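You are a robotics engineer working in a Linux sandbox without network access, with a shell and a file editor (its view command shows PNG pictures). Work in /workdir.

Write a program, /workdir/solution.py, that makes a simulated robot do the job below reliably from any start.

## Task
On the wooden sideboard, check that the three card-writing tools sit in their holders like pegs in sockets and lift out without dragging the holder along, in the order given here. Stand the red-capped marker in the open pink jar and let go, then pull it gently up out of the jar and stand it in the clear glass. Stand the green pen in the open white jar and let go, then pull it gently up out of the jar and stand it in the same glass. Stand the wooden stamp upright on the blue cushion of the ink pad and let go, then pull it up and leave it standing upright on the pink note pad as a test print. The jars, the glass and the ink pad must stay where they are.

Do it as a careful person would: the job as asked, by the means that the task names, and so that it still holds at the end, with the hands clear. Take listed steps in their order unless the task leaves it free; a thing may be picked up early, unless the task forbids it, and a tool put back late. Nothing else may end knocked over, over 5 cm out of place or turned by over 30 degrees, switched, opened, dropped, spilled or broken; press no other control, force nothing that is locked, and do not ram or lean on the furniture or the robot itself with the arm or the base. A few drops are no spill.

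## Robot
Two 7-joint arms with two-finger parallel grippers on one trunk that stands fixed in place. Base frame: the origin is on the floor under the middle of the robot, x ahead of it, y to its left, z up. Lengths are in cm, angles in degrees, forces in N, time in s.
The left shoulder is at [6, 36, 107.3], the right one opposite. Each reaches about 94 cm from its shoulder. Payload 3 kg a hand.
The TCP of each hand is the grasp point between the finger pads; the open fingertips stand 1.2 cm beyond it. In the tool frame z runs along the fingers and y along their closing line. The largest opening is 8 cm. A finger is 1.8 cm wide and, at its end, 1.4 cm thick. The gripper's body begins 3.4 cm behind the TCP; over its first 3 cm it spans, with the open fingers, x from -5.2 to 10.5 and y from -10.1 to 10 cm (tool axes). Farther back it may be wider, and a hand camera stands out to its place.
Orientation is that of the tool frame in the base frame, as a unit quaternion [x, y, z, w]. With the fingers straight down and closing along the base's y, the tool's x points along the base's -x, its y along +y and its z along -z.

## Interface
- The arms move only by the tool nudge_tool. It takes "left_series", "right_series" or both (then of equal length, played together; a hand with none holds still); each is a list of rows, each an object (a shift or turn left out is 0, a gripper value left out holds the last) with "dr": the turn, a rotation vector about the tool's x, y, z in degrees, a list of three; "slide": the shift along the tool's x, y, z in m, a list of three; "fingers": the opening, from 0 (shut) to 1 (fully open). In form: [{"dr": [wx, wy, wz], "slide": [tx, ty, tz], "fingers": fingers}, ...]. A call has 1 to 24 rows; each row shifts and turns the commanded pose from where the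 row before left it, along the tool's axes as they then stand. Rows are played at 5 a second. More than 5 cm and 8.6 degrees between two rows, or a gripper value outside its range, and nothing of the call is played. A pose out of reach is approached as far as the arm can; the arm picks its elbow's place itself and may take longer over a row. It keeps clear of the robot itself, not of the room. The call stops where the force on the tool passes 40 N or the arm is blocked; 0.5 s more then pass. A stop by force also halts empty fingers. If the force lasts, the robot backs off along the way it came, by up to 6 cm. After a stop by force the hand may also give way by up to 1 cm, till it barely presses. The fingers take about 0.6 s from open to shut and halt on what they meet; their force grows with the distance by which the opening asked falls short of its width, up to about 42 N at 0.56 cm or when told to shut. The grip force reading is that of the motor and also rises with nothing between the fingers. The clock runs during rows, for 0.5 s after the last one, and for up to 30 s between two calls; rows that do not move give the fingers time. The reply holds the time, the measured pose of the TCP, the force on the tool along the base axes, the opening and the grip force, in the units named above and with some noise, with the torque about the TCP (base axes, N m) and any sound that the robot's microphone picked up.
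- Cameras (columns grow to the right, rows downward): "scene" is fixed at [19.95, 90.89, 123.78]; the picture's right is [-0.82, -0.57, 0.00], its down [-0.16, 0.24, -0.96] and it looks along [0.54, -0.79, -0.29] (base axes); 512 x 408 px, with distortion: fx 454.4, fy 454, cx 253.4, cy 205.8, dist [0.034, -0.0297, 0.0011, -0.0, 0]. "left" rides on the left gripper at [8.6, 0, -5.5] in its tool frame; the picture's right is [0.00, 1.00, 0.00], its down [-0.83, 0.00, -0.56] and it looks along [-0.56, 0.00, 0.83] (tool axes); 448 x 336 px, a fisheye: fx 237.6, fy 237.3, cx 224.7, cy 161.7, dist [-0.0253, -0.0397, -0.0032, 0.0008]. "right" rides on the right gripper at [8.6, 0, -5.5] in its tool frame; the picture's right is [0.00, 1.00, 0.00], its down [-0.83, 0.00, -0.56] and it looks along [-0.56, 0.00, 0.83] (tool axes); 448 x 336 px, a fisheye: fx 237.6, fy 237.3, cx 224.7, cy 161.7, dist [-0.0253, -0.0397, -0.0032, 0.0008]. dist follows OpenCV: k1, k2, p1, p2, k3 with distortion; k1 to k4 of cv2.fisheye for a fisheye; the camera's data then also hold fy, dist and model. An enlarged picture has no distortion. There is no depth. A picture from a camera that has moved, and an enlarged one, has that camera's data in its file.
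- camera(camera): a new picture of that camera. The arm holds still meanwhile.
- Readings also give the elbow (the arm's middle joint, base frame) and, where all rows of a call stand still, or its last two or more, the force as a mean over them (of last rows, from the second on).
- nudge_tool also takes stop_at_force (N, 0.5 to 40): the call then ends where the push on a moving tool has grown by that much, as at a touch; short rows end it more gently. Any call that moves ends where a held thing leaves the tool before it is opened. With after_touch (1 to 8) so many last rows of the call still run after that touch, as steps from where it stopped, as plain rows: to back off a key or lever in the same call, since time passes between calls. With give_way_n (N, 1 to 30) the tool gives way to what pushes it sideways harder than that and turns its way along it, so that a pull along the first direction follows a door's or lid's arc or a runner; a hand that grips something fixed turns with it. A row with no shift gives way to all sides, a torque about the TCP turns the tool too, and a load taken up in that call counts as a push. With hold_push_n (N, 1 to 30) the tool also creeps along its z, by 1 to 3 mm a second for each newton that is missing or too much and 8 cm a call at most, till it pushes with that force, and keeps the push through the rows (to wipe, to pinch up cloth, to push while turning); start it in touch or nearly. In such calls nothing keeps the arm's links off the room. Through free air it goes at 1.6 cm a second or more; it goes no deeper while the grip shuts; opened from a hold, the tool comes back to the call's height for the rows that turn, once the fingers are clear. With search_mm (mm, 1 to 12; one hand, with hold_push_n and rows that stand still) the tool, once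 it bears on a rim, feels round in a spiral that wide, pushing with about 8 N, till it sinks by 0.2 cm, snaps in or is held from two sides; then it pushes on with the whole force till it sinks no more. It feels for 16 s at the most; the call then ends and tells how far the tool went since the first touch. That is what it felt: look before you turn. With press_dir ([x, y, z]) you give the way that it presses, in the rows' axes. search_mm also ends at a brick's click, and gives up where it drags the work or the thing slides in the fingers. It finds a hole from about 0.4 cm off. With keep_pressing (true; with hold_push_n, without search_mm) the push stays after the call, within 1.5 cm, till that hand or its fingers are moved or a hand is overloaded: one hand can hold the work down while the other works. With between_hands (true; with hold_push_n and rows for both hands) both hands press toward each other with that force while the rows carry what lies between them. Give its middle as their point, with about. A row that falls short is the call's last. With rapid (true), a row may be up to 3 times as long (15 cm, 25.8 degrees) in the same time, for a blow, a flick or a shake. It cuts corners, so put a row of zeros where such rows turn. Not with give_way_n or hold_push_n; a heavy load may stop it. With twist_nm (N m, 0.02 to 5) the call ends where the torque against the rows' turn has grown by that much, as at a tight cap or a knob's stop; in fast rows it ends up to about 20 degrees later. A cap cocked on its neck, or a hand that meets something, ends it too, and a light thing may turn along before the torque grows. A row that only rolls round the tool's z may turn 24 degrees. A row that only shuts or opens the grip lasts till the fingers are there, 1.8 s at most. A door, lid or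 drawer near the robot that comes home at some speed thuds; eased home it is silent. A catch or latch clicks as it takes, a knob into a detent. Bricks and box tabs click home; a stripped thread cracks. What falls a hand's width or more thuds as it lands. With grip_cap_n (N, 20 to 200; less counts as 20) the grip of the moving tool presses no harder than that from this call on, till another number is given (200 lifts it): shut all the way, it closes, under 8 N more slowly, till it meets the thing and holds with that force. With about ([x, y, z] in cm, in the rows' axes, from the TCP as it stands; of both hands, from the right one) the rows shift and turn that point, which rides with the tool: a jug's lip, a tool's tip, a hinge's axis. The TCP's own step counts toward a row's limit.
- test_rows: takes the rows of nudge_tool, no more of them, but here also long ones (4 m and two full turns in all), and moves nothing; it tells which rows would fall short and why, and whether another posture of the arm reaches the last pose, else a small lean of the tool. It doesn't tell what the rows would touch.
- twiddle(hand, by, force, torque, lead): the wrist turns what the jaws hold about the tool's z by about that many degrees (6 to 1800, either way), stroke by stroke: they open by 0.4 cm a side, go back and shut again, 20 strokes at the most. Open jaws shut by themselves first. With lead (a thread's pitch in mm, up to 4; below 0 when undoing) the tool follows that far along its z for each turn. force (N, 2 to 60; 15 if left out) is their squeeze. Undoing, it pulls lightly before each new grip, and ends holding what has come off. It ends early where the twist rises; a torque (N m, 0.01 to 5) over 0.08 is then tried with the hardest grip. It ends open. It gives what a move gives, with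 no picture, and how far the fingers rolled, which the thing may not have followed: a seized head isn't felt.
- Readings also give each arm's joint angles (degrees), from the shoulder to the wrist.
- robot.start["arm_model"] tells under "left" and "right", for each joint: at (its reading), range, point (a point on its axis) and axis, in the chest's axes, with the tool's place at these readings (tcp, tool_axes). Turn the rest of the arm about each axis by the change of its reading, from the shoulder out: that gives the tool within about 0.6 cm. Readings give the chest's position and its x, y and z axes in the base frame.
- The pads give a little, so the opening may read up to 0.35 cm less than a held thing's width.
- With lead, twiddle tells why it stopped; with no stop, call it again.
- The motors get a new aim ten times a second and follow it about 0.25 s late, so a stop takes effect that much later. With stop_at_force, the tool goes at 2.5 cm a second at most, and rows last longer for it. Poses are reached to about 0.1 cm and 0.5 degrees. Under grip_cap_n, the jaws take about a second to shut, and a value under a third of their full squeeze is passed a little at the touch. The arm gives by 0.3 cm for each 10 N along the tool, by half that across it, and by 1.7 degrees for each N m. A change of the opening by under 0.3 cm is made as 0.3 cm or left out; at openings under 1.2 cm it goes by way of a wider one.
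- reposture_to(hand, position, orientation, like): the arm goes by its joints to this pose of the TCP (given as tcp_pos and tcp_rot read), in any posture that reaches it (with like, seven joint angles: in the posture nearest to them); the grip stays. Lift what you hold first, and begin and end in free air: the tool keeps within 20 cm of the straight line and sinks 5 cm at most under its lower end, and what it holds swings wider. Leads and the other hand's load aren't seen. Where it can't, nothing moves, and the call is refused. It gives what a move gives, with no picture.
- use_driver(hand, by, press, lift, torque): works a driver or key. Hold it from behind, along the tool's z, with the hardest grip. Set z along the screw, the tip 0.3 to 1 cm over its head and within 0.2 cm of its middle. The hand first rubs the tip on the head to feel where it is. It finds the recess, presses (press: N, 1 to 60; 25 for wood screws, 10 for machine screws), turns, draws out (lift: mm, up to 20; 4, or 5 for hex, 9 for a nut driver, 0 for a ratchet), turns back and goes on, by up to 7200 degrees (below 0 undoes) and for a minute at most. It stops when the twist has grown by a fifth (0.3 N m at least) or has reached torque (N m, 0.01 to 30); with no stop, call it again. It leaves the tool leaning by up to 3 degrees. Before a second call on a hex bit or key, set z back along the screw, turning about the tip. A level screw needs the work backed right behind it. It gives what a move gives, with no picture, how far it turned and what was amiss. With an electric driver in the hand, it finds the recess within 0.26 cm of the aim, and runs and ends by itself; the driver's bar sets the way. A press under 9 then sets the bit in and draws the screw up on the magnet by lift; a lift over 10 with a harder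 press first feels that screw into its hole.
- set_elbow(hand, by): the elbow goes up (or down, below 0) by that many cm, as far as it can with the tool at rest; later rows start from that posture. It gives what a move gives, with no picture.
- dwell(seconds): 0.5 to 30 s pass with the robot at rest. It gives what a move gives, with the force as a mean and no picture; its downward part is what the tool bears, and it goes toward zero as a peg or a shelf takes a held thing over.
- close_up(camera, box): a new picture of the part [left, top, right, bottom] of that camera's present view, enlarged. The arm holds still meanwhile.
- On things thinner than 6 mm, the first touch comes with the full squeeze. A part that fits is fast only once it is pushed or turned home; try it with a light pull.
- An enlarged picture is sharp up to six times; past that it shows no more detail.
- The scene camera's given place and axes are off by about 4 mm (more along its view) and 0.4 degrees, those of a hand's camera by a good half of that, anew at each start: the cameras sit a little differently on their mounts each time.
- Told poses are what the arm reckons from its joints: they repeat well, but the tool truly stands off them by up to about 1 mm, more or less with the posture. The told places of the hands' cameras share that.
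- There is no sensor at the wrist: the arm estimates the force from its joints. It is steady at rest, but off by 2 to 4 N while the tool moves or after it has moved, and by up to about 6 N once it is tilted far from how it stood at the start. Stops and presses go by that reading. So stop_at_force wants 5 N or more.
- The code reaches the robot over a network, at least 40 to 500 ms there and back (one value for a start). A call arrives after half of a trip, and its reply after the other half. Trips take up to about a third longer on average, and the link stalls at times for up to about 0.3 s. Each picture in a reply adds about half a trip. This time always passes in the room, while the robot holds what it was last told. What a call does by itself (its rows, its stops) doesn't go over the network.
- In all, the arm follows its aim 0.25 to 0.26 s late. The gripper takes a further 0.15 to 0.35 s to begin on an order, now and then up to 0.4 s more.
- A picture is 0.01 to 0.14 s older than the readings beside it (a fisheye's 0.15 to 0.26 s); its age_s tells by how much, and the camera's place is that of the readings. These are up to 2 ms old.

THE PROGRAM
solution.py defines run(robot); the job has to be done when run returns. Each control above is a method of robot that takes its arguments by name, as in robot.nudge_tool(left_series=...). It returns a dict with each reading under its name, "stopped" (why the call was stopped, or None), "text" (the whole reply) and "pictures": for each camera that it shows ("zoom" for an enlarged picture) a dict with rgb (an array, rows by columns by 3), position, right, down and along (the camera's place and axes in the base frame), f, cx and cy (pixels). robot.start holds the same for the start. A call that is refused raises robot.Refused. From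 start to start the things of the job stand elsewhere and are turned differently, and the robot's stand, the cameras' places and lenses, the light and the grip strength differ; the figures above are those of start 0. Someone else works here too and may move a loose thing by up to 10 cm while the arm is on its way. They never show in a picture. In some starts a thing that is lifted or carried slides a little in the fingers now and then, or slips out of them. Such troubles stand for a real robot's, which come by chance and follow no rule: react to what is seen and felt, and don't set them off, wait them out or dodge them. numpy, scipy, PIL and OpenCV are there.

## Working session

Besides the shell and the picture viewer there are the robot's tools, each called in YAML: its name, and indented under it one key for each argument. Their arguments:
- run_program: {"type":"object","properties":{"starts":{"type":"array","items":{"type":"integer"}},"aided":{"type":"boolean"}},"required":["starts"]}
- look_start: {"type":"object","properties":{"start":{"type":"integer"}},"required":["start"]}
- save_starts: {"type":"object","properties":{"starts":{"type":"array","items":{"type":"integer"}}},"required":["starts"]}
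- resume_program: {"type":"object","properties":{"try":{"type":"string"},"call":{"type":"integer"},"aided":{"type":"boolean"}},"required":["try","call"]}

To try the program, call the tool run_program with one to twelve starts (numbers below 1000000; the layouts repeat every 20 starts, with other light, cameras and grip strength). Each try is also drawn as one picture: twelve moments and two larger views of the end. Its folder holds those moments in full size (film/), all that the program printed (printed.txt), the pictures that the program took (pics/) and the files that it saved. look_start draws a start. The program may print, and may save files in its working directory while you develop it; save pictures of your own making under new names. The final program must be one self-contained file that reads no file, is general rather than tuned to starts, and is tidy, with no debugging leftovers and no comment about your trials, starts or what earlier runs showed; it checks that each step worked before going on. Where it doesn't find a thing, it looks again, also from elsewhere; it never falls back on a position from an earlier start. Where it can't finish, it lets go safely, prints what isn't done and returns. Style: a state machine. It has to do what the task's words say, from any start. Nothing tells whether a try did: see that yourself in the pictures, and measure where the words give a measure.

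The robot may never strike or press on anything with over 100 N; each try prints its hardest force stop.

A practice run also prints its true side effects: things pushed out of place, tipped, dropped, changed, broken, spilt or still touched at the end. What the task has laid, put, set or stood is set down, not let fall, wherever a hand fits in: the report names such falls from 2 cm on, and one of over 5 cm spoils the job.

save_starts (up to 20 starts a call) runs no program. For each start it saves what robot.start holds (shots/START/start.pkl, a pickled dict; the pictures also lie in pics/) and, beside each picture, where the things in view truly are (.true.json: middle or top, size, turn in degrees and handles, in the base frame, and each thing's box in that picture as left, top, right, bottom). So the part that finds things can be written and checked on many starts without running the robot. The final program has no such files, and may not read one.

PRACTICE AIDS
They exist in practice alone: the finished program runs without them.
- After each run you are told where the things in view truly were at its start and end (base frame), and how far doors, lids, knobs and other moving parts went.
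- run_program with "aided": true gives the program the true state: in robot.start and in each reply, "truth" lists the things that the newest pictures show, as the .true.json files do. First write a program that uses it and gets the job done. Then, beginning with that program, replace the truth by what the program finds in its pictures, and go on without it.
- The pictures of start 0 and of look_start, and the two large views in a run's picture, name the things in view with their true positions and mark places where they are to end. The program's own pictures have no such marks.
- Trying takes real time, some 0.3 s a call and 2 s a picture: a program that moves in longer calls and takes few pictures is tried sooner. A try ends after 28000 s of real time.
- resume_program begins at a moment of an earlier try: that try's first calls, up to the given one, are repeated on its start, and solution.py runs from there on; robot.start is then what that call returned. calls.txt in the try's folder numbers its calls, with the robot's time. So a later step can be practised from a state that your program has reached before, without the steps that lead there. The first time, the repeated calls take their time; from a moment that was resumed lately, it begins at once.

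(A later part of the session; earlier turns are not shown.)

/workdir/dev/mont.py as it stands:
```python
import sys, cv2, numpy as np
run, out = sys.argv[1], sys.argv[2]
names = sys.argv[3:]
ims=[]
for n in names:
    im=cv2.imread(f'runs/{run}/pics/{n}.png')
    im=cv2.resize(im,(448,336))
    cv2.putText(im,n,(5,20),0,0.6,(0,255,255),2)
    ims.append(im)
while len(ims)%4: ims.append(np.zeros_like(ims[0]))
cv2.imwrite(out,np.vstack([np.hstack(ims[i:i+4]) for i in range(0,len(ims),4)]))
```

run_program:
  starts: [330,331,332,333,334,335,336,337,338,339]

```text
start 330: the program ran to its end; ended at 462 s after 214 calls; force stops 0; side effects: none; picture: runs/023_start330/film.png
truly, at the start (base frame, cm): marker pen middle [31.5, 50.5, 82.9], turned -37.0 degrees; empty salts jar middle [38.6, 55.7, 85.4], turned -36.0 degrees; water glass middle [34.6, 92.1, 86.6], turned 83.0 degrees; pen middle [21.8, 82.2, 82.5], turned 141.0 degrees; empty lotion jar middle [42.4, 80.2, 85.4], turned 139.0 degrees; rubber stamp middle [49.3, 46.0, 85.8], turned -155.0 degrees; ink pad top [61.4, 48.2, 83.4], turned -51.0 degrees; sticky notes middle [39.7, 41.1, 82.5], turned 42.0 degrees; ink pad middle [64.2, 50.5, 82.8], turned -51.0 degrees
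truly, at the end (base frame, cm): marker pen middle [33.5, 91.4, 89.2], turned -171.0 degrees; empty salts jar middle [38.6, 55.7, 85.4], turned -36.0 degrees; water glass middle [34.6, 92.1, 86.6], turned 83.0 degrees; pen middle [33.1, 93.2, 89.0], turned 13.0 degrees; empty lotion jar middle [42.4, 80.2, 85.4], turned 139.0 degrees; rubber stamp middle [39.9, 41.2, 86.8], turned 42.0 degrees; ink pad top [61.5, 48.2, 83.4], turned -50.0 degrees; sticky notes middle [39.8, 41.1, 82.5], turned 42.0 degrees; ink pad middle [64.2, 50.4, 82.8], turned -50.0 degrees
truly, parts that move: top left sideboard drawer slides from 0 (shut) to 328 (open) mm: 0 at the start, 0 to 0 on the way, 0 at the end
The marker stands in the pink jar.
The marker lifted out, and the pink jar stayed in its place.
The marker stands in the glass.
The pen stands in the white jar.
The pen lifted out, and the white jar stayed in its place.
The pen stands in the glass.
The stamp stands on the ink pad.
The stamp lifted out, and the ink pad stayed in its place.
The stamp stands on the note pad.

start 331: the program ran to its end; ended at 422 s after 205 calls; force stops 0; side effects: none; picture: runs/023_start331/film.png
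truly, at the start (base frame, cm): marker pen middle [56.3, 35.0, 82.9], turned 109.0 degrees; empty salts jar middle [82.9, 40.7, 85.4], turned -28.0 degrees; water glass middle [92.6, 21.1, 86.6], turned 47.0 degrees; pen middle [75.5, 47.0, 82.5], turned 178.0 degrees; empty lotion jar middle [62.7, 48.0, 85.4], turned 132.0 degrees; rubber stamp middle [58.0, -9.4, 85.8], turned 42.0 degrees; ink pad top [76.1, 4.3, 83.4], turned -19.0 degrees; sticky notes middle [62.4, 16.8, 82.5], turned -40.0 degrees; ink pad middle [77.3, 7.7, 82.8], turned -19.0 degrees
truly, at the end (base frame, cm): marker pen middle [91.5, 21.7, 89.1], turned -28.0 degrees; empty salts jar middle [83.0, 40.8, 85.4], turned -27.0 degrees; water glass middle [92.6, 21.1, 86.6], turned 47.0 degrees; pen middle [94.3, 20.3, 89.2], turned -75.0 degrees; empty lotion jar middle [62.7, 48.1, 85.4], turned 132.0 degrees; rubber stamp middle [62.0, 17.0, 86.8], turned 51.0 degrees; ink pad top [75.9, 4.3, 83.4], turned -19.0 degrees; sticky notes middle [62.4, 16.8, 82.5], turned -39.0 degrees; ink pad middle [77.1, 7.7, 82.8], turned -19.0 degrees
truly, parts that move: top left sideboard drawer slides from 0 (shut) to 328 (open) mm: 0 at the start, 0 to 0 on the way, 0 at the end; middle left sideboard drawer slides from 0 (shut) to 328 (open) mm: 0 at the start, 0 to 0 on the way, 0 at the end; sideboard door turns from 0 (shut) to 108 (open) degrees: 0 at the start, 0 to 0 on the way, 0 at the end
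The marker stands in the pink jar.
The marker lifted out, and the pink jar stayed in its place.
The marker stands in the glass.
The pen stands in the white jar.
The pen lifted out, and the white jar stayed in its place.
The pen stands in the glass.
The stamp stands on the ink pad.
The stamp lifted out, and the ink pad stayed in its place.
The stamp stands on the note pad.

start 332: the program ran to its end; ended at 479 s after 251 calls; force stops 0; side effects: none; picture: runs/023_start332/film.png
truly, at the start (base frame, cm): marker pen middle [69.2, 36.6, 82.9], turned 51.0 degrees; empty salts jar middle [77.8, 18.1, 85.4], turned 75.0 degrees; water glass middle [87.0, 45.7, 86.6], turned -66.0 degrees; pen middle [59.0, 45.0, 82.5], turned 119.0 degrees; empty lotion jar middle [71.3, 50.4, 85.4], turned 164.0 degrees; rubber stamp middle [65.5, 5.1, 85.8], turned -8.0 degrees; ink pad top [83.0, 0.7, 83.4], turned 113.0 degrees; sticky notes middle [62.4, -10.8, 82.5], turned 10.0 degrees; ink pad middle [79.7, -0.7, 82.8], turned 113.0 degrees
truly, at the end (base frame, cm): marker pen middle [87.6, 46.8, 89.1], turned -119.0 degrees; empty salts jar middle [77.7, 18.0, 85.4], turned 74.0 degrees; water glass middle [87.0, 45.7, 86.6], turned -66.0 degrees; pen middle [86.3, 43.8, 89.1], turned -160.0 degrees; empty lotion jar middle [71.5, 50.4, 85.4], turned 163.0 degrees; rubber stamp middle [62.3, -11.0, 86.8], turned 4.0 degrees; ink pad top [83.0, 0.7, 83.4], turned 113.0 degrees; sticky notes middle [62.4, -10.8, 82.5], turned 10.0 degrees; ink pad middle [79.7, -0.7, 82.8], turned 113.0 degrees
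truly, parts that move: top left sideboard drawer slides from 0 (shut) to 328 (open) mm: 0 at the start, 0 to 0 on the way, 0 at the end; middle left sideboard drawer slides from 0 (shut) to 328 (open) mm: 0 at the start, 0 to 0 on the way, 0 at the end
The marker stands in the pink jar.
The marker lifted out, and the pink jar stayed in its place.
The marker stands in the glass.
lift: the left hand ended 3.4 cm and 0 degrees short (stopped in row 12 (left hand): the held thing left the tool; the commanded pose is now the measured one)
lift: the left hand ended 5.6 cm and 0 degrees short (stopped in row 7 (left hand): the held thing left the tool; the commanded pose is now the measured one)
lift: the left hand ended 5.5 cm and 0 degrees short (stopped in row 9 (left hand): the held thing left the tool; the commanded pose is now the measured one)
The pen stands in the white jar.
The pen isn't where it was.
The pen lifted out, and the white jar stayed in its place.
The pen stands in the glass.
The stamp stands on the ink pad.
The stamp lifted out, and the ink pad stayed in its place.
The stamp stands on the note pad.

start 333: the program ran to its end; ended at 628 s after 307 calls; force stops 0; side effects: none; picture: runs/023_start333/film.png
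truly, at the start (base frame, cm): marker pen middle [59.7, -27.1, 82.9], turned 43.0 degrees; empty salts jar middle [71.1, -41.8, 85.4], turned 127.0 degrees; water glass middle [97.4, -41.5, 86.6], turned 49.0 degrees; pen middle [75.9, -30.4, 82.5], turned 142.0 degrees; empty lotion jar middle [86.9, -30.7, 85.4], turned -76.0 degrees; rubber stamp middle [51.8, -69.0, 85.8], turned 30.0 degrees; ink pad top [66.6, -60.1, 83.4], turned 137.0 degrees; sticky notes middle [46.9, -48.6, 82.5], turned -27.0 degrees; ink pad middle [64.1, -62.7, 82.8], turned 137.0 degrees
truly, at the end (base frame, cm): marker pen middle [96.2, -41.4, 89.1], turned -179.0 degrees; empty salts jar middle [70.9, -41.8, 85.4], turned 127.0 degrees; water glass middle [97.4, -41.5, 86.6], turned 49.0 degrees; pen middle [96.0, -43.0, 89.1], turned 180.0 degrees; empty lotion jar middle [87.0, -30.8, 85.4], turned -76.0 degrees; rubber stamp middle [47.1, -48.7, 86.8], turned 155.0 degrees; ink pad top [66.6, -60.1, 83.4], turned 137.0 degrees; sticky notes middle [46.9, -48.6, 82.5], turned -27.0 degrees; ink pad middle [64.1, -62.8, 82.8], turned 137.0 degrees
truly, parts that move: top left sideboard drawer slides from 0 (shut) to 328 (open) mm: 0 at the start, 0 to 0 on the way, 0 at the end; middle left sideboard drawer slides from 0 (shut) to 328 (open) mm: 0 at the start, 0 to 0 on the way, 0 at the end; top middle sideboard drawer slides from 0 (shut) to 328 (open) mm: 0 at the start, 0 to 0 on the way, 0 at the end
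The marker stands in the pink jar.
The marker lifted out, and the pink jar stayed in its place.
The marker stands in the glass.
The pen stands in the white jar.
The pen lifted out, and the white jar stayed in its place.
check: the pen is nowhere to be seen
The stamp stands on the ink pad.
The stamp lifted out, and the ink pad stayed in its place.
The stamp stands on the note pad.
Not done: the pen into or onto the glass.

start 334: the program ran to its end; ended at 420 s after 209 calls; force stops 0; side effects: none; picture: runs/023_start334/film.png
truly, at the start (base frame, cm): marker pen middle [55.4, 18.8, 82.9], turned 78.0 degrees; empty salts jar middle [71.3, 20.7, 85.4], turned 109.0 degrees; water glass middle [82.5, 18.4, 86.6], turned 161.0 degrees; pen middle [60.4, 46.5, 82.5], turned -78.0 degrees; empty lotion jar middle [90.7, 41.7, 85.4], turned -32.0 degrees; rubber stamp middle [66.4, 9.8, 85.8], turned 26.0 degrees; ink pad top [80.7, -8.0, 83.4], turned -19.0 degrees; sticky notes middle [63.9, -9.0, 82.5], turned 105.0 degrees; ink pad middle [81.9, -4.6, 82.8], turned -19.0 degrees
truly, at the end (base frame, cm): marker pen middle [82.8, 17.3, 89.2], turned 122.0 degrees; empty salts jar middle [71.3, 20.7, 85.4], turned 109.0 degrees; water glass middle [82.5, 18.4, 86.6], turned 161.0 degrees; pen middle [83.6, 18.0, 90.2], turned 31.0 degrees; empty lotion jar middle [90.7, 41.7, 85.4], turned -32.0 degrees; rubber stamp middle [64.3, -9.2, 86.8], turned 16.0 degrees; ink pad top [80.7, -8.0, 83.4], turned -19.0 degrees; sticky notes middle [63.9, -9.0, 82.5], turned 105.0 degrees; ink pad middle [81.9, -4.6, 82.8], turned -19.0 degrees
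truly, parts that move: top left sideboard drawer slides from 0 (shut) to 328 (open) mm: 0 at the start, 0 to 0 on the way, 0 at the end; sideboard door turns from 0 (shut) to 108 (open) degrees: 0 at the start, 0 to 0 on the way, 0 at the end
The marker isn't where it was.
The marker stands in the pink jar.
The marker lifted out, and the pink jar stayed in its place.
The marker stands in the glass.
The pen stands in the white jar.
The pen lifted out, and the white jar stayed in its place.
The pen stands in the glass.
The stamp stands on the ink pad.
The stamp lifted out, and the ink pad stayed in its place.
The stamp stands on the note pad.

start 335: the program ran to its end; ended at 411 s after 224 calls; force stops 0; side effects: none; picture: runs/023_start335/film.png
truly, at the start (base frame, cm): marker pen middle [56.2, 28.9, 82.9], turned 84.0 degrees; empty salts jar middle [77.9, 35.1, 85.4], turned 55.0 degrees; water glass middle [89.2, 49.6, 86.6], turned 156.0 degrees; pen middle [75.5, 51.7, 82.5], turned -49.0 degrees; empty lotion jar middle [88.5, 30.0, 85.4], turned 152.0 degrees; rubber stamp middle [55.5, -22.5, 85.8], turned 46.0 degrees; ink pad top [86.2, 15.5, 83.4], turned 163.0 degrees; sticky notes middle [57.2, 13.8, 82.5], turned -129.0 degrees; ink pad middle [85.1, 12.0, 82.8], turned 163.0 degrees
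truly, at the end (base frame, cm): marker pen middle [88.2, 50.3, 89.1], turned 147.0 degrees; empty salts jar middle [77.9, 34.8, 85.4], turned 56.0 degrees; water glass middle [89.2, 49.6, 86.6], turned 156.0 degrees; pen middle [87.2, 48.9, 89.2], turned -40.0 degrees; empty lotion jar middle [88.6, 30.1, 85.4], turned 152.0 degrees; rubber stamp middle [56.8, 13.3, 86.8], turned -128.0 degrees; ink pad top [86.2, 15.5, 83.4], turned 163.0 degrees; sticky notes middle [57.2, 13.8, 82.5], turned -129.0 degrees; ink pad middle [85.1, 12.0, 82.8], turned 163.0 degrees
truly, parts that move: top left sideboard drawer slides from 0 (shut) to 328 (open) mm: 0 at the start, 0 to 0 on the way, 0 at the end; middle left sideboard drawer slides from 0 (shut) to 328 (open) mm: 0 at the start, 0 to 0 on the way, 0 at the end; top middle sideboard drawer slides from 0 (shut) to 328 (open) mm: 0 at the start, 0 to 0 on the way, 0 at the end
The marker stands in the pink jar.
The marker lifted out, and the pink jar stayed in its place.
The marker stands in the glass.
The pen stands in the white jar.
The pen lifted out, and the white jar stayed in its place.
The pen stands in the glass.
The stamp stands on the ink pad.
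The stamp lifted out, and the ink pad stayed in its place.
The stamp stands on the note pad.

start 336: the program ran to its end; ended at 453 s after 219 calls; force stops 0; side effects: none; picture: runs/023_start336/film.png
truly, at the start (base frame, cm): marker pen middle [85.6, 18.9, 82.9], turned -16.0 degrees; empty salts jar middle [76.1, 36.6, 85.4], turned 4.0 degrees; water glass middle [70.5, 25.6, 86.6], turned 26.0 degrees; pen middle [57.5, 44.9, 82.5], turned 99.0 degrees; empty lotion jar middle [71.2, 46.7, 85.4], turned -29.0 degrees; rubber stamp middle [58.6, 7.0, 85.8], turned 73.0 degrees; ink pad top [78.6, -10.8, 83.4], turned 88.0 degrees; sticky notes middle [66.8, 9.2, 82.5], turned -6.0 degrees; ink pad middle [75.0, -10.6, 82.8], turned 88.0 degrees
truly, at the end (base frame, cm): marker pen middle [70.9, 24.4, 89.1], turned 90.0 degrees; empty salts jar middle [75.8, 36.6, 85.4], turned 3.0 degrees; water glass middle [70.5, 25.6, 86.6], turned 26.0 degrees; pen middle [69.7, 27.0, 89.0], turned -108.0 degrees; empty lotion jar middle [71.1, 46.5, 85.4], turned -30.0 degrees; rubber stamp middle [66.5, 8.9, 86.8], turned -95.0 degrees; ink pad top [78.6, -10.8, 83.4], turned 87.0 degrees; sticky notes middle [66.8, 9.2, 82.5], turned -6.0 degrees; ink pad middle [75.0, -10.6, 82.8], turned 87.0 degrees
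truly, parts that move: top left sideboard drawer slides from 0 (shut) to 328 (open) mm: 0 at the start, 0 to 0 on the way, 0 at the end
The marker stands in the pink jar.
The marker lifted out, and the pink jar stayed in its place.
The marker stands in the glass.
The pen stands in the white jar.
The pen lifted out, and the white jar stayed in its place.
The pen stands in the glass.
The stamp stands on the ink pad.
The stamp lifted out, and the ink pad stayed in its place.
The stamp stands on the note pad.

start 337: the program ran to its end; ended at 395 s after 206 calls; force stops 0; side effects: none; picture: runs/023_start337/film.png
truly, at the start (base frame, cm): marker pen middle [60.6, -8.8, 82.9], turned 99.0 degrees; empty salts jar middle [69.4, 7.9, 85.4], turned 165.0 degrees; water glass middle [82.4, 15.3, 86.6], turned -132.0 degrees; pen middle [78.2, 45.3, 82.5], turned -78.0 degrees; empty lotion jar middle [89.5, 32.0, 85.4], turned 44.0 degrees; rubber stamp middle [69.5, -6.4, 85.8], turned 29.0 degrees; ink pad top [85.3, -3.0, 83.4], turned -52.0 degrees; sticky notes middle [57.6, 7.3, 82.5], turned -44.0 degrees; ink pad middle [88.2, -0.8, 82.8], turned -52.0 degrees; narrow bubble mailer middle [75.4, -27.0, 82.3]
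truly, at the end (base frame, cm): marker pen middle [83.6, 15.2, 89.1], turned -4.0 degrees; empty salts jar middle [69.3, 8.1, 85.4], turned 165.0 degrees; water glass middle [82.4, 15.3, 86.6], turned -132.0 degrees; pen middle [80.5, 15.3, 89.0], turned -51.0 degrees; empty lotion jar middle [89.6, 32.1, 85.4], turned 45.0 degrees; rubber stamp middle [57.5, 7.5, 86.8], turned -142.0 degrees; ink pad top [85.4, -3.2, 83.4], turned -52.0 degrees; sticky notes middle [57.6, 7.3, 82.5], turned -44.0 degrees; ink pad middle [88.3, -0.9, 82.8], turned -52.0 degrees
truly, parts that move: top left sideboard drawer slides from 0 (shut) to 328 (open) mm: 0 at the start, 0 to 0 on the way, 0 at the end; sideboard door turns from 0 (shut) to 108 (open) degrees: 0 at the start, 0 to 0 on the way, 0 at the end
The marker stands in the pink jar.
The marker lifted out, and the pink jar stayed in its place.
The marker stands in the glass.
The pen stands in the white jar.
The pen lifted out, and the white jar stayed in its place.
The pen stands in the glass.
The stamp stands on the ink pad.
The stamp lifted out, and the ink pad stayed in its place.
The stamp stands on the note pad.

start 338: the program ran to its end; ended at 523 s after 259 calls; force stops 0; side effects: none; picture: runs/023_start338/film.png
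truly, at the start (base frame, cm): marker pen middle [69.4, 11.0, 82.9], turned -170.0 degrees; empty salts jar middle [90.9, 24.0, 85.4], turned 108.0 degrees; water glass middle [91.2, 42.6, 86.6], turned -50.0 degrees; pen middle [71.2, 37.4, 82.5], turned -103.0 degrees; empty lotion jar middle [81.7, 16.9, 85.4], turned 78.0 degrees; rubber stamp middle [57.5, -17.5, 85.8], turned -46.0 degrees; ink pad top [81.7, -5.2, 83.4], turned -13.0 degrees; sticky notes middle [56.7, 13.3, 82.5], turned 96.0 degrees; ink pad middle [82.5, -1.7, 82.8], turned -13.0 degrees; narrow bubble mailer middle [75.4, -22.0, 82.3]; small fabric pouch middle [74.7, -47.0, 82.1]
truly, at the end (base frame, cm): marker pen middle [90.1, 43.0, 89.1], turned 156.0 degrees; empty salts jar middle [91.0, 23.9, 85.4], turned 107.0 degrees; water glass middle [91.2, 42.6, 86.6], turned -50.0 degrees; pen middle [90.1, 42.0, 90.2], turned -107.0 degrees; empty lotion jar middle [81.8, 16.8, 85.4], turned 77.0 degrees; rubber stamp middle [56.6, 13.4, 86.8], turned -85.0 degrees; ink pad top [81.7, -5.2, 83.4], turned -13.0 degrees; sticky notes middle [56.7, 13.3, 82.5], turned 96.0 degrees; ink pad middle [82.5, -1.7, 82.8], turned -13.0 degrees
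truly, parts that move: top left sideboard drawer slides from 0 (shut) to 328 (open) mm: 0 at the start, 0 to 0 on the way, 0 at the end; sideboard door turns from 0 (shut) to 108 (open) degrees: 0 at the start, 0 to 0 on the way, 0 at the end; middle left sideboard drawer slides from 0 (shut) to 328 (open) mm: 0 at the start, 0 to 0 on the way, 0 at the end; top middle sideboard drawer slides from 0 (shut) to 328 (open) mm: 0 at the start, 0 to 0 on the way, 0 at the end
The marker stands in the pink jar.
The marker lifted out, and the pink jar stayed in its place.
The marker stands in the glass.
The pen stands in the white jar.
The pen lifted out, and the white jar stayed in its place.
The pen stands in the glass.
lift: the right hand ended 5.0 cm and 0 degrees short (stopped in row 10 (right hand): the held thing left the tool; the commanded pose is now the measured one)
carry: the right arm was stopped on its way (stopped (right hand): the held thing left the tool; the commanded pose is now the measured one)
The stamp stands on the ink pad.
The stamp lifted out, and the ink pad stayed in its place.
The stamp stands on the note pad.

start 339: the program ran to its end; ended at 436 s after 211 calls; force stops 0; side effects: none; picture: runs/023_start339/film.png
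truly, at the start (base frame, cm): marker pen middle [67.8, 9.6, 82.9], turned -97.0 degrees; empty salts jar middle [80.3, 11.9, 85.4], turned -51.0 degrees; water glass middle [86.1, 30.7, 86.6], turned 139.0 degrees; pen middle [67.4, 22.5, 82.5], turned -38.0 degrees; empty lotion jar middle [66.6, 34.4, 85.4], turned 56.0 degrees; rubber stamp middle [58.5, 6.6, 85.8], turned 101.0 degrees; ink pad top [76.0, -6.0, 83.4], turned -119.0 degrees; sticky notes middle [59.7, -3.7, 82.5], turned -18.0 degrees; ink pad middle [79.2, -7.7, 82.8], turned -119.0 degrees; narrow bubble mailer middle [75.4, -27.0, 82.3]
truly, at the end (base frame, cm): marker pen middle [86.4, 29.6, 89.2], turned -66.0 degrees; empty salts jar middle [80.2, 11.9, 85.4], turned -52.0 degrees; water glass middle [86.1, 30.7, 86.6], turned 139.0 degrees; pen middle [85.3, 32.5, 89.1], turned 160.0 degrees; empty lotion jar middle [66.5, 34.4, 85.4], turned 56.0 degrees; rubber stamp middle [59.7, -3.7, 86.8], turned 77.0 degrees; ink pad top [76.0, -5.9, 83.4], turned -119.0 degrees; sticky notes middle [59.7, -3.7, 82.5], turned -18.0 degrees; ink pad middle [79.2, -7.7, 82.8], turned -119.0 degrees
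truly, parts that move: top left sideboard drawer slides from 0 (shut) to 328 (open) mm: 0 at the start, 0 to 0 on the way, 0 at the end; sideboard door turns from 0 (shut) to 108 (open) degrees: 0 at the start, 0 to 0 on the way, 0 at the end; middle left sideboard drawer slides from 0 (shut) to 328 (open) mm: 0 at the start, 0 to 0 on the way, 0 at the end
The marker stands in the pink jar.
The marker lifted out, and the pink jar stayed in its place.
The marker stands in the glass.
The pen stands in the white jar.
The pen lifted out, and the white jar stayed in its place.
The pen stands in the glass.
The stamp stands on the ink pad.
The stamp lifted out, and the ink pad stayed in its place.
The stamp stands on the note pad.
```

```bash
cd /workdir && ls runs/023_start332/pics/*.png | xargs -n1 basename | tr '\n' ' '; echo; ls runs/023_start333/pics/*.png | xargs -n1 basename | tr '\n' ' '; echo; sed -n 75,135p runs/023_start332/calls.txt | tr '\n' ';'
```

```text
000_left.png 000_right.png 000_scene.png 008_left.png 011_left.png 013_left.png 016_left.png 020_left.png 027_left.png 028_scene.png 033_left.png 034_scene.png 039_left.png 040_scene.png 046_left.png 050_left.png 053_left.png 056_left.png 064_left.png 065_scene.png 069_left.png 070_scene.png 075_left.png 076_scene.png 082_left.png 085_left.png 088_left.png 090_left.png 093_left.png 102_left.png 104_left.png 108_left.png 117_left.png 120_left.png 123_left.png 132_left.png 134_left.png 137_left.png 143_left.png 144_scene.png 149_left.png 150_scene.png 154_left.png 155_scene.png 160_left.png 164_left.png 166_left.png 171_left.png 173_left.png 176_left.png 181_left.png 187_left.png 188_scene.png 193_left.png 194_scene.png 198_left.png 199_scene.png 206_left.png 210_left.png 213_left.png 215_left.png 221_left.png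 226_left.png 227_scene.png 231_left.png 232_scene.png 236_left.png 237_scene.png 242_left.png 244_left.png 247_left.png 253_left.png 254_scene.png 258_left.png 259_scene.png 263_left.png 264_scene.png 269_left.png 272_left.png 274_left.png 277_left.png 280_left.png 
000_left.png 000_right.png 000_scene.png 005_right.png 008_right.png 010_right.png 013_right.png 017_right.png 024_right.png 025_scene.png 030_right.png 031_scene.png 036_right.png 037_scene.png 043_right.png 047_right.png 051_right.png 055_right.png 064_right.png 065_scene.png 069_right.png 071_scene.png 076_right.png 077_scene.png 083_right.png 085_right.png 088_right.png 090_right.png 094_right.png 100_right.png 101_scene.png 105_right.png 106_scene.png 110_right.png 112_scene.png 120_right.png 123_right.png 126_right.png 130_right.png 137_right.png 138_scene.png 142_right.png 143_scene.png 147_right.png 148_scene.png 153_right.png 156_right.png 158_right.png 161_right.png 163_right.png 164_scene.png 167_right.png 170_right.png 174_right.png 177_right.png 178_scene.png 181_right.png 184_right.png 188_right.png 193_right.png 194_scene.png 197_right.png 200_right.png 204_right.png 209_right.png 210_scene.png 215_right.png 218_right.png 222_right.png 224_right.png 225_scene.png 227_right.png 230_right.png 233_right.png 238_right.png 239_scene.png 243_right.png 246_right.png 249_right.png 255_right.png 256_scene.png 261_right.png 264_right.png 267_right.png 273_right.png 274_scene.png 278_right.png 280_right.png 283_right.png 289_right.png 290_scene.png 294_right.png 295_scene.png 299_right.png 300_scene.png 305_right.png 307_right.png 310_right.png 316_right.png 317_scene.png 320_right.png 321_scene.png 325_right.png 326_scene.png 331_right.png 335_right.png 338_right.png 
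75 145.6 s reposture_to;76 145.6 s camera;77 149.2 s nudge_tool;78 151.6 s nudge_tool;79 153.8 s nudge_tool;80 156.5 s nudge_tool;81 158.2 s nudge_tool;82 160.0 s reposture_to;83 160.1 s camera;84 162.9 s reposture_to;85 163.0 s camera;86 165.8 s nudge_tool;87 167.1 s reposture_to;88 167.2 s camera;89 170.8 s nudge_tool;90 173.2 s nudge_tool;91 175.3 s nudge_tool;92 177.1 s nudge_tool;93 178.9 s nudge_tool;94 182.7 s nudge_tool;95 184.3 s reposture_to;96 184.4 s camera;97 187.7 s reposture_to;98 187.8 s camera;99 191.2 s nudge_tool;100 194.5 s reposture_to;101 194.6 s camera;102 198.0 s nudge_tool;103 200.3 s nudge_tool;104 202.9 s nudge_tool;105 205.0 s nudge_tool;106 206.8 s nudge_tool;107 208.9 s reposture_to;108 209.0 s camera;109 211.7 s reposture_to;110 211.8 s camera;111 214.7 s nudge_tool;112 216.7 s reposture_to;113 216.7 s camera;114 220.2 s nudge_tool;115 222.6 s nudge_tool;116 224.9 s nudge_tool;117 229.3 s nudge_tool;118 229.4 s camera;119 229.5 s camera;120 233.3 s reposture_to;121 235.6 s reposture_to;122 238.0 s reposture_to;123 239.9 s reposture_to;124 240.0 s camera;125 240.1 s camera;126 242.0 s nudge_tool;127 246.0 s nudge_tool;128 249.3 s nudge_tool;129 249.3 s camera;130 249.5 s camera;131 251.8 s nudge_tool;132 254.4 s nudge_tool;133 258.1 s nudge_tool;134 259.6 s reposture_to;135 259.7 s camera;
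```

```bash
cd /workdir && python3 dev/mont.py 023_start332 /tmp/m1.png 090_left 093_left 104_left 108_left 120_left 123_left 134_left 137_left; python3 dev/mont.py 023_start333 /tmp/m2.png 142_right 147_right 153_right 156_right 158_right 161_right 167_right 170_right
```

```text
(no output)
```

View /tmp/m1.png

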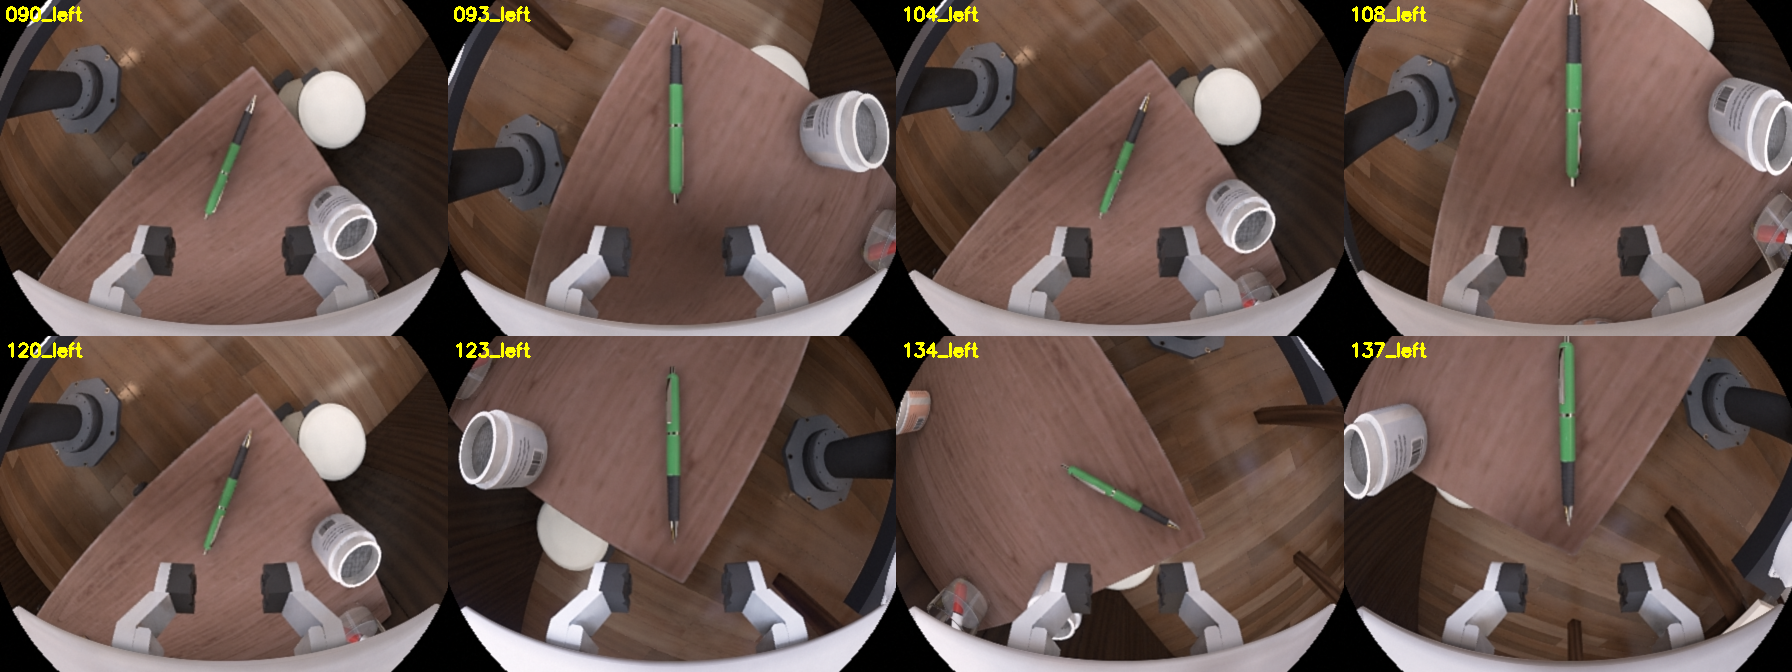

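View /tmp/m2.png

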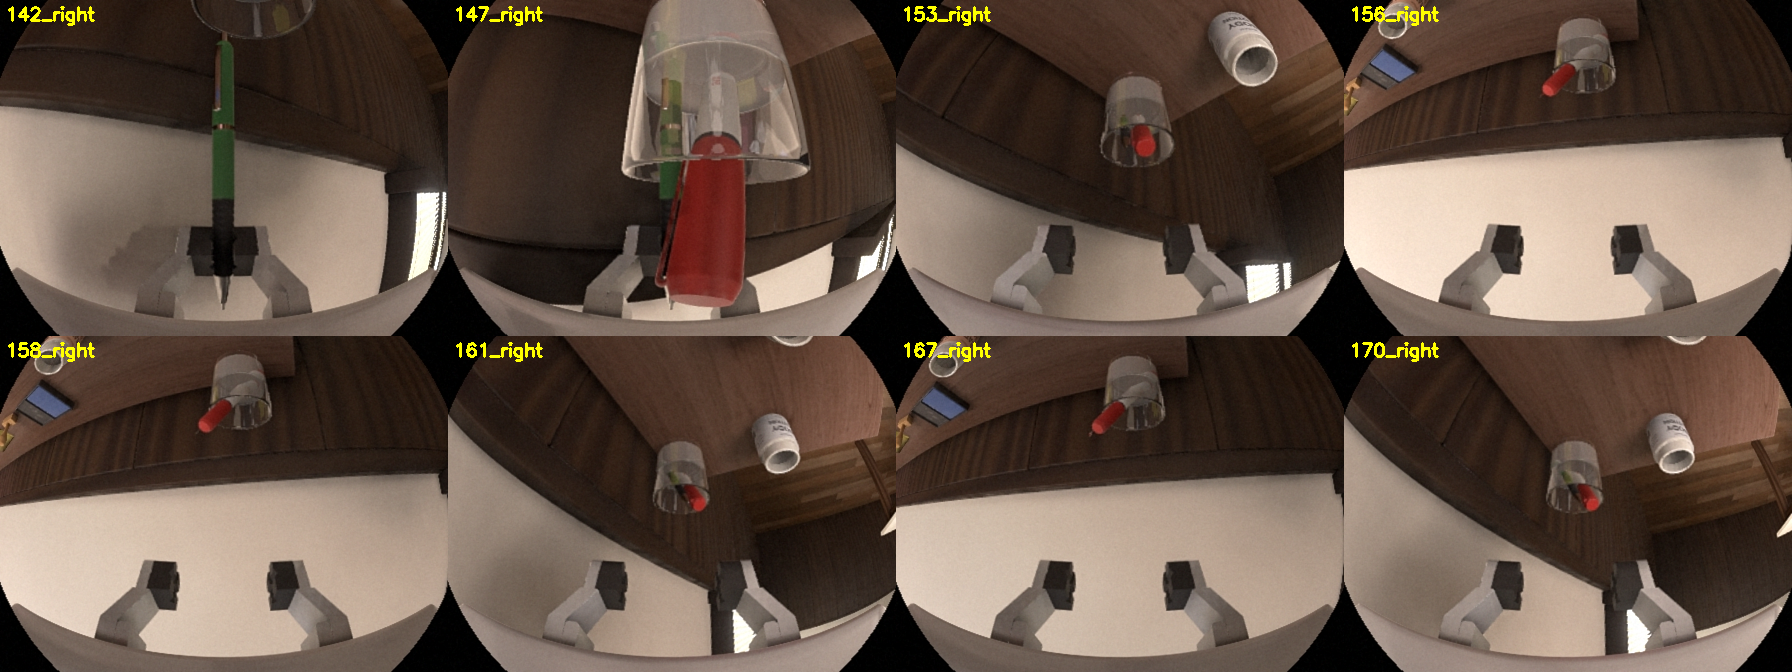

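```bash
cd /workdir && cat dev/rec.py; cat dev/mk.sh; ls dev; cat dev/hook.py 2>/dev/null | head -120
```

```text
from lib import *
def load_rec(run): return pickle.load(open(f'/workdir/runs/{run}/rec.pkl','rb'))
class Replay:
    def __init__(s,run):
        s.rec=load_rec(run); s.start=s.rec[0][2]
        class R: pass
        r=R(); r.start=s.start; r.Refused=Exception
        s.rig=Rig(r)
        s.board=find_sideboard([s.rig.view(s.start['pictures'],c) for c,p in s.start['pictures'].items()])
        s.at(0); v=s.rig.view(s.start['pictures'],'scene').classify(s.board.spots(2.0))
        import re
        k=int(re.search(r'c(\d+)\s+CHOOSE',open(f'/workdir/runs/{run}/log.txt').read()).group(1))+1
        s.rig.camera_errors['scene']=aim_error(v,{c:s.rec[k][3]['poses'][c] for c in CUPS})
    def at(s,k):
        for i in range(k+1): s.rig.readings.update(s.rec[i][2])
    def view(s,k):
        s.at(k); name,a,r,b=s.rec[k]; c=a['camera']
        return s.rig.view(r['pictures'],c).classify(s.board.spots(2.0))
    def world(s,k):
        b=s.rec[k][3]; return World(s.board,dict(b['poses']),dict(b['inside']))
    def load(s,k):
        l=s.rec[k][3]['load']
        return l and Grip([a for a in s.rig.arms if a.name==l[0]][0],l[1],HANDLES[l[1]][0],l[3],l[2])
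    def truth(s,k):
        T={}
        for i in range(k+1):
            for t in s.rec[i][2].get('truth') or []:
                n=truth.NAMES.get(t['name'])
                if n and (n!='ink pad' or 'top' in t): T[n]=t
        return T
    def cams(s,hand=True): return [k for k,x in enumerate(s.rec) if x[0]=='camera' and (x[1]['camera']!='scene')==hand]
def full_pose(n,t,H=82.0):
    if n in STICKS:
        d=compass(t['yaw'])*np.cos(np.radians(t['tilt']))+Z*np.sin(np.radians(t['tilt']))
        return aimed(np.array(t['centre'],float),d)
    return true_pose(n,t,H)
def outline_px(view,outline,P): return view.project(view.trace(outline,P[None])[0][0])
def crop(view,centre,half,items,size=400,img=None):
    c=view.project(np.array(centre,float)); k=size/(2*half)
    M=np.array([[k,0,size/2-k*c[0]],[0,k,size/2-k*c[1]]])
    im=cv2.warpAffine(np.ascontiguousarray((view.rgb if img is None else img).astype(np.uint8)[...,::-1]),M,(size,size),flags=cv2.INTER_CUBIC)
    for outline,P,col in items:
        for p in outline_px(view,outline,P):
            q=M@np.r_[p,1]; cv2.circle(im,(int(round(q[0])),int(round(q[1]))),1,col,-1)
    return im
def sheet(ims,cols,out):
    while len(ims)%cols: ims.append(np.zeros_like(ims[0]))
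    cv2.imwrite(out,np.vstack([np.hstack(ims[i:i+cols]) for i in range(0,len(ims),cols)]))
#!/bin/sh
cd /workdir; cat src/*.py > dev/sol.py; if [ "$1" = final ]; then cp dev/sol.py solution.py; else cat dev/sol.py dev/hook.py > solution.py; fi; python3 -c "import ast;ast.parse(open('solution.py').read())"; wc -l solution.py
base.py
c1.py
c2.py
carries.pkl
cupset.py
d1.py
d2.py
d3.py
d4.py
e1.py
e10.py
e11.py
e2.py
e3.py
e4.py
e5.py
e6.py
e7.py
e8.py
e9.py
exp1.py
exp2.py
fault.py
final_v1.py
final_v2.py
g1.py
g2.py
g3.py
h1.py
h2.py
hook.py
inc
index.pkl
j1.py
j2.py
j3.py
j4.py
j5.py
j6.py
j7.py
k1.py
k2.py
k3.py
lg
lib.py
lint.py
lst.py
m.png
m0.png
m1.png
m2.png
m3.png
m4.png
mk.sh
mkset.py
mont.py
p1.py
p2.py
p3.py
p4.py
p5.py
p6.py
p7.py
q1.py
q2.py
q3.py
q4.py
q5.py
q6.py
q7.py
q8.pkl
q8.py
q9.py
r1.pkl
r1.py
r2.py
rec.py
resume.py
sh1.py
sol.py
sub.py
sum.py
t.png
t2.png
tile.py
truth.py
v1.py
v2.py
v3.py
v4.py
views.pkl


# ======================= development hook (aided runs) =======================
import pickle, time, traceback
NAMES={'marker pen':'marker','pen':'pen','empty salts jar':'pink jar','empty lotion jar':'white jar','water glass':'glass','rubber stamp':'stamp','sticky notes':'note pad','ink pad':'ink pad'}
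_LOG=open('log.txt','w'); _REC=[]; _T={}; _J=[None]
def L(*a):
    j=_J[0]; print('%6.1f c%-3d'%(j.rig.readings['clock'] if j else 0,len(_REC)-1),*a,file=_LOG,flush=True)
def _truth(r):
    for t in r.get('truth') or []:
        n=NAMES.get(t['name'])
        if n and (n!='ink pad' or 'top' in t):
            old=_T.get(n); _T[n]=t
            j=_J[0]
            if old and j and not (j.rig.load and j.rig.load.name==n):
                d=norm(_c(old)-_c(t))
                if d>0.25: L('   TRUTH',n,'moved %.1f'%d,_c(old),'->',_c(t),'yaw',old['yaw'],t['yaw'],'tilt',t.get('tilt'))
def _c(t): return np.array(t.get('centre',t.get('top')),float)
def _err(n,P):
    t=_T.get(n)
    if not t: return ''
    c=origin(P) if n!='stamp' else carry(P,np.array([[0,0,3.85]]))[0]
    e=c-_c(t)
    if n not in TOOLS: e[2]=0
    s='err %s'%np.round(e,1)
    if n in STICKS: s+=' yaw %d/%d slope %d/%d'%(bearing_of(axis_of(P)),t['yaw'],np.degrees(np.arcsin(axis_of(P)[2])),t['tilt'])
    elif n not in CUPS:
        sym={'stamp':180,'note pad':90}.get(n,360); s+=' dyaw %d'%((bearing_of(P[:3,0])-t['yaw']+sym/2)%sym-sym/2)
        if n=='stamp': s+=' tilt %d/%d'%(np.degrees(np.arccos(min(1,axis_of(P)[2]))),t['tilt'])
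    return s
class _Proxy:
    def __init__(s,robot):
        s.robot=robot; s.start=robot.start; s.Refused=robot.Refused; s.rec('start',{},robot.start)
    def rec(s,name,args,r):
        r2={k:v for k,v in r.items() if k!='text'}
        if name not in('camera','start'): r2.pop('pictures',None)
        j=_J[0]
        _REC.append((name,args,r2,None if not j else dict(poses=dict(j.world.poses),inside=dict(j.world.inside),load=j.rig.load and (j.rig.load.arm.name,j.rig.load.name,j.rig.load.hand,j.rig.load.flipped))))
        _truth(r)
        if r.get('stopped'): L('   stopped:',r['stopped'][:150])
        if 'sound' in r.get('text','') or 'heard' in r.get('text',''): L('   TEXT',[l for l in r['text'].split('\n') if 'sound' in l or 'heard' in l])
    def __getattr__(s,name):
        def f(**a):
            try: r=getattr(s.robot,name)(**a)
            except s.Refused as e:
                L('   REFUSED',name,e,{k:np.round(v,1).tolist() for k,v in a.items() if k in('position','like')},[_J[0].rig.joints(x).tolist() for x in _J[0].rig.arms if x.name==a.get('hand')]); raise
            s.rec(name,a,r); return r
        return f
def _wrap(cls,name,after=None,before=None):
    f=getattr(cls,name)
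    def g(self,*a,**k):
        if before: before(self,*a,**k)
        r=f(self,*a,**k)
        if after: after(self,r,*a,**k)
        return r
    setattr(cls,name,g)
def _gd(g):
    f=g[:3,:3].T@-Z
    return 's%.1f b%d'%(g[2,3],round(np.degrees(np.arctan2(f[0],f[2]))))
for _s in State:
    if _s is not State.DONE: _wrap(Job,_s.value,before=lambda j,_s=_s:L(_s.name,j.step,'cpu %.0f'%time.process_time()))
_wrap(Job,'after',before=lambda j,st,sb:L('!!! SETBACK',st.name,sb))
_wrap(Job,'choose',after=lambda j,r:r is State.APPROACH and L('   pick',j.pick.grip.arm.name,_gd(j.pick.grip.hand),'w %.1f cost %.1f open %.1f flip %d'%(j.pick.grip.handle.width,j.pick.cost,j.pick.opening,j.pick.grip.flipped)))
_wrap(Job,'grasp',after=lambda j,r:L('   width',j.rig.opening(j.rig.load.arm),'force',j.rig.readings[j.rig.load.arm.name+'_gripper_force'],'plan',_err(j.step[0],j.rig.load.pose(j.rig.tool(j.rig.load.arm)))))
_wrap(Job,'carry',after=lambda j,r:L('   place %.1f'%j.place.cost,j.seats.holder,r.name))
_wrap(Job,'set_down',after=lambda j,r:L('   seated',_err(j.step[0],j.rig.load.pose(j.rig.tool(j.rig.load.arm))),'vs seat',np.round(origin(j.rig.tool(j.rig.load.arm))-origin(j.place.seat@j.rig.load.hand),1),_T.get(j.step[0],{}).get('foot_top_z')))
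_wrap(Lookout,'note',before=lambda l,n,s,blur=np.inf:L('     note',n,'in',s.holder,'score %.2f seen %.1f blur %.0f'%(s.score,s.seen,blur),_err(n,s.pose)))
_wrap(Lookout,'measure',after=lambda l,r,n:L('    measured',n,r))
_wrap(Lookout,'tell_jars_apart',before=lambda l:L('    redness',[round(float(redness(l.proof[j],l.world.poses[j])),2) for j in JARS]))
_in_hand=in_hand
def in_hand(views,load,hand):
    g=_in_hand(views,load,hand)
    L('    in hand w',_J[0].rig.opening(load.arm),_gd(load.hand),_err(load.name,load.pose(hand))[:24],'kept' if g is load.hand else '| NEW '+_gd(g)+' '+_err(load.name,Grip(load.arm,load.name,load.handle,load.flipped,g).pose(hand))[:24])
    return g
def run(robot):
    t=time.time()
    try:
        j=Job(_Proxy(robot)); _J[0]=j; j.run()
    except Exception:
        L(traceback.format_exc()); raise
    finally:
        L('END real %.0f cpu %.0f'%(time.time()-t,time.process_time())); pickle.dump(_REC,open('rec.pkl','wb'))
```

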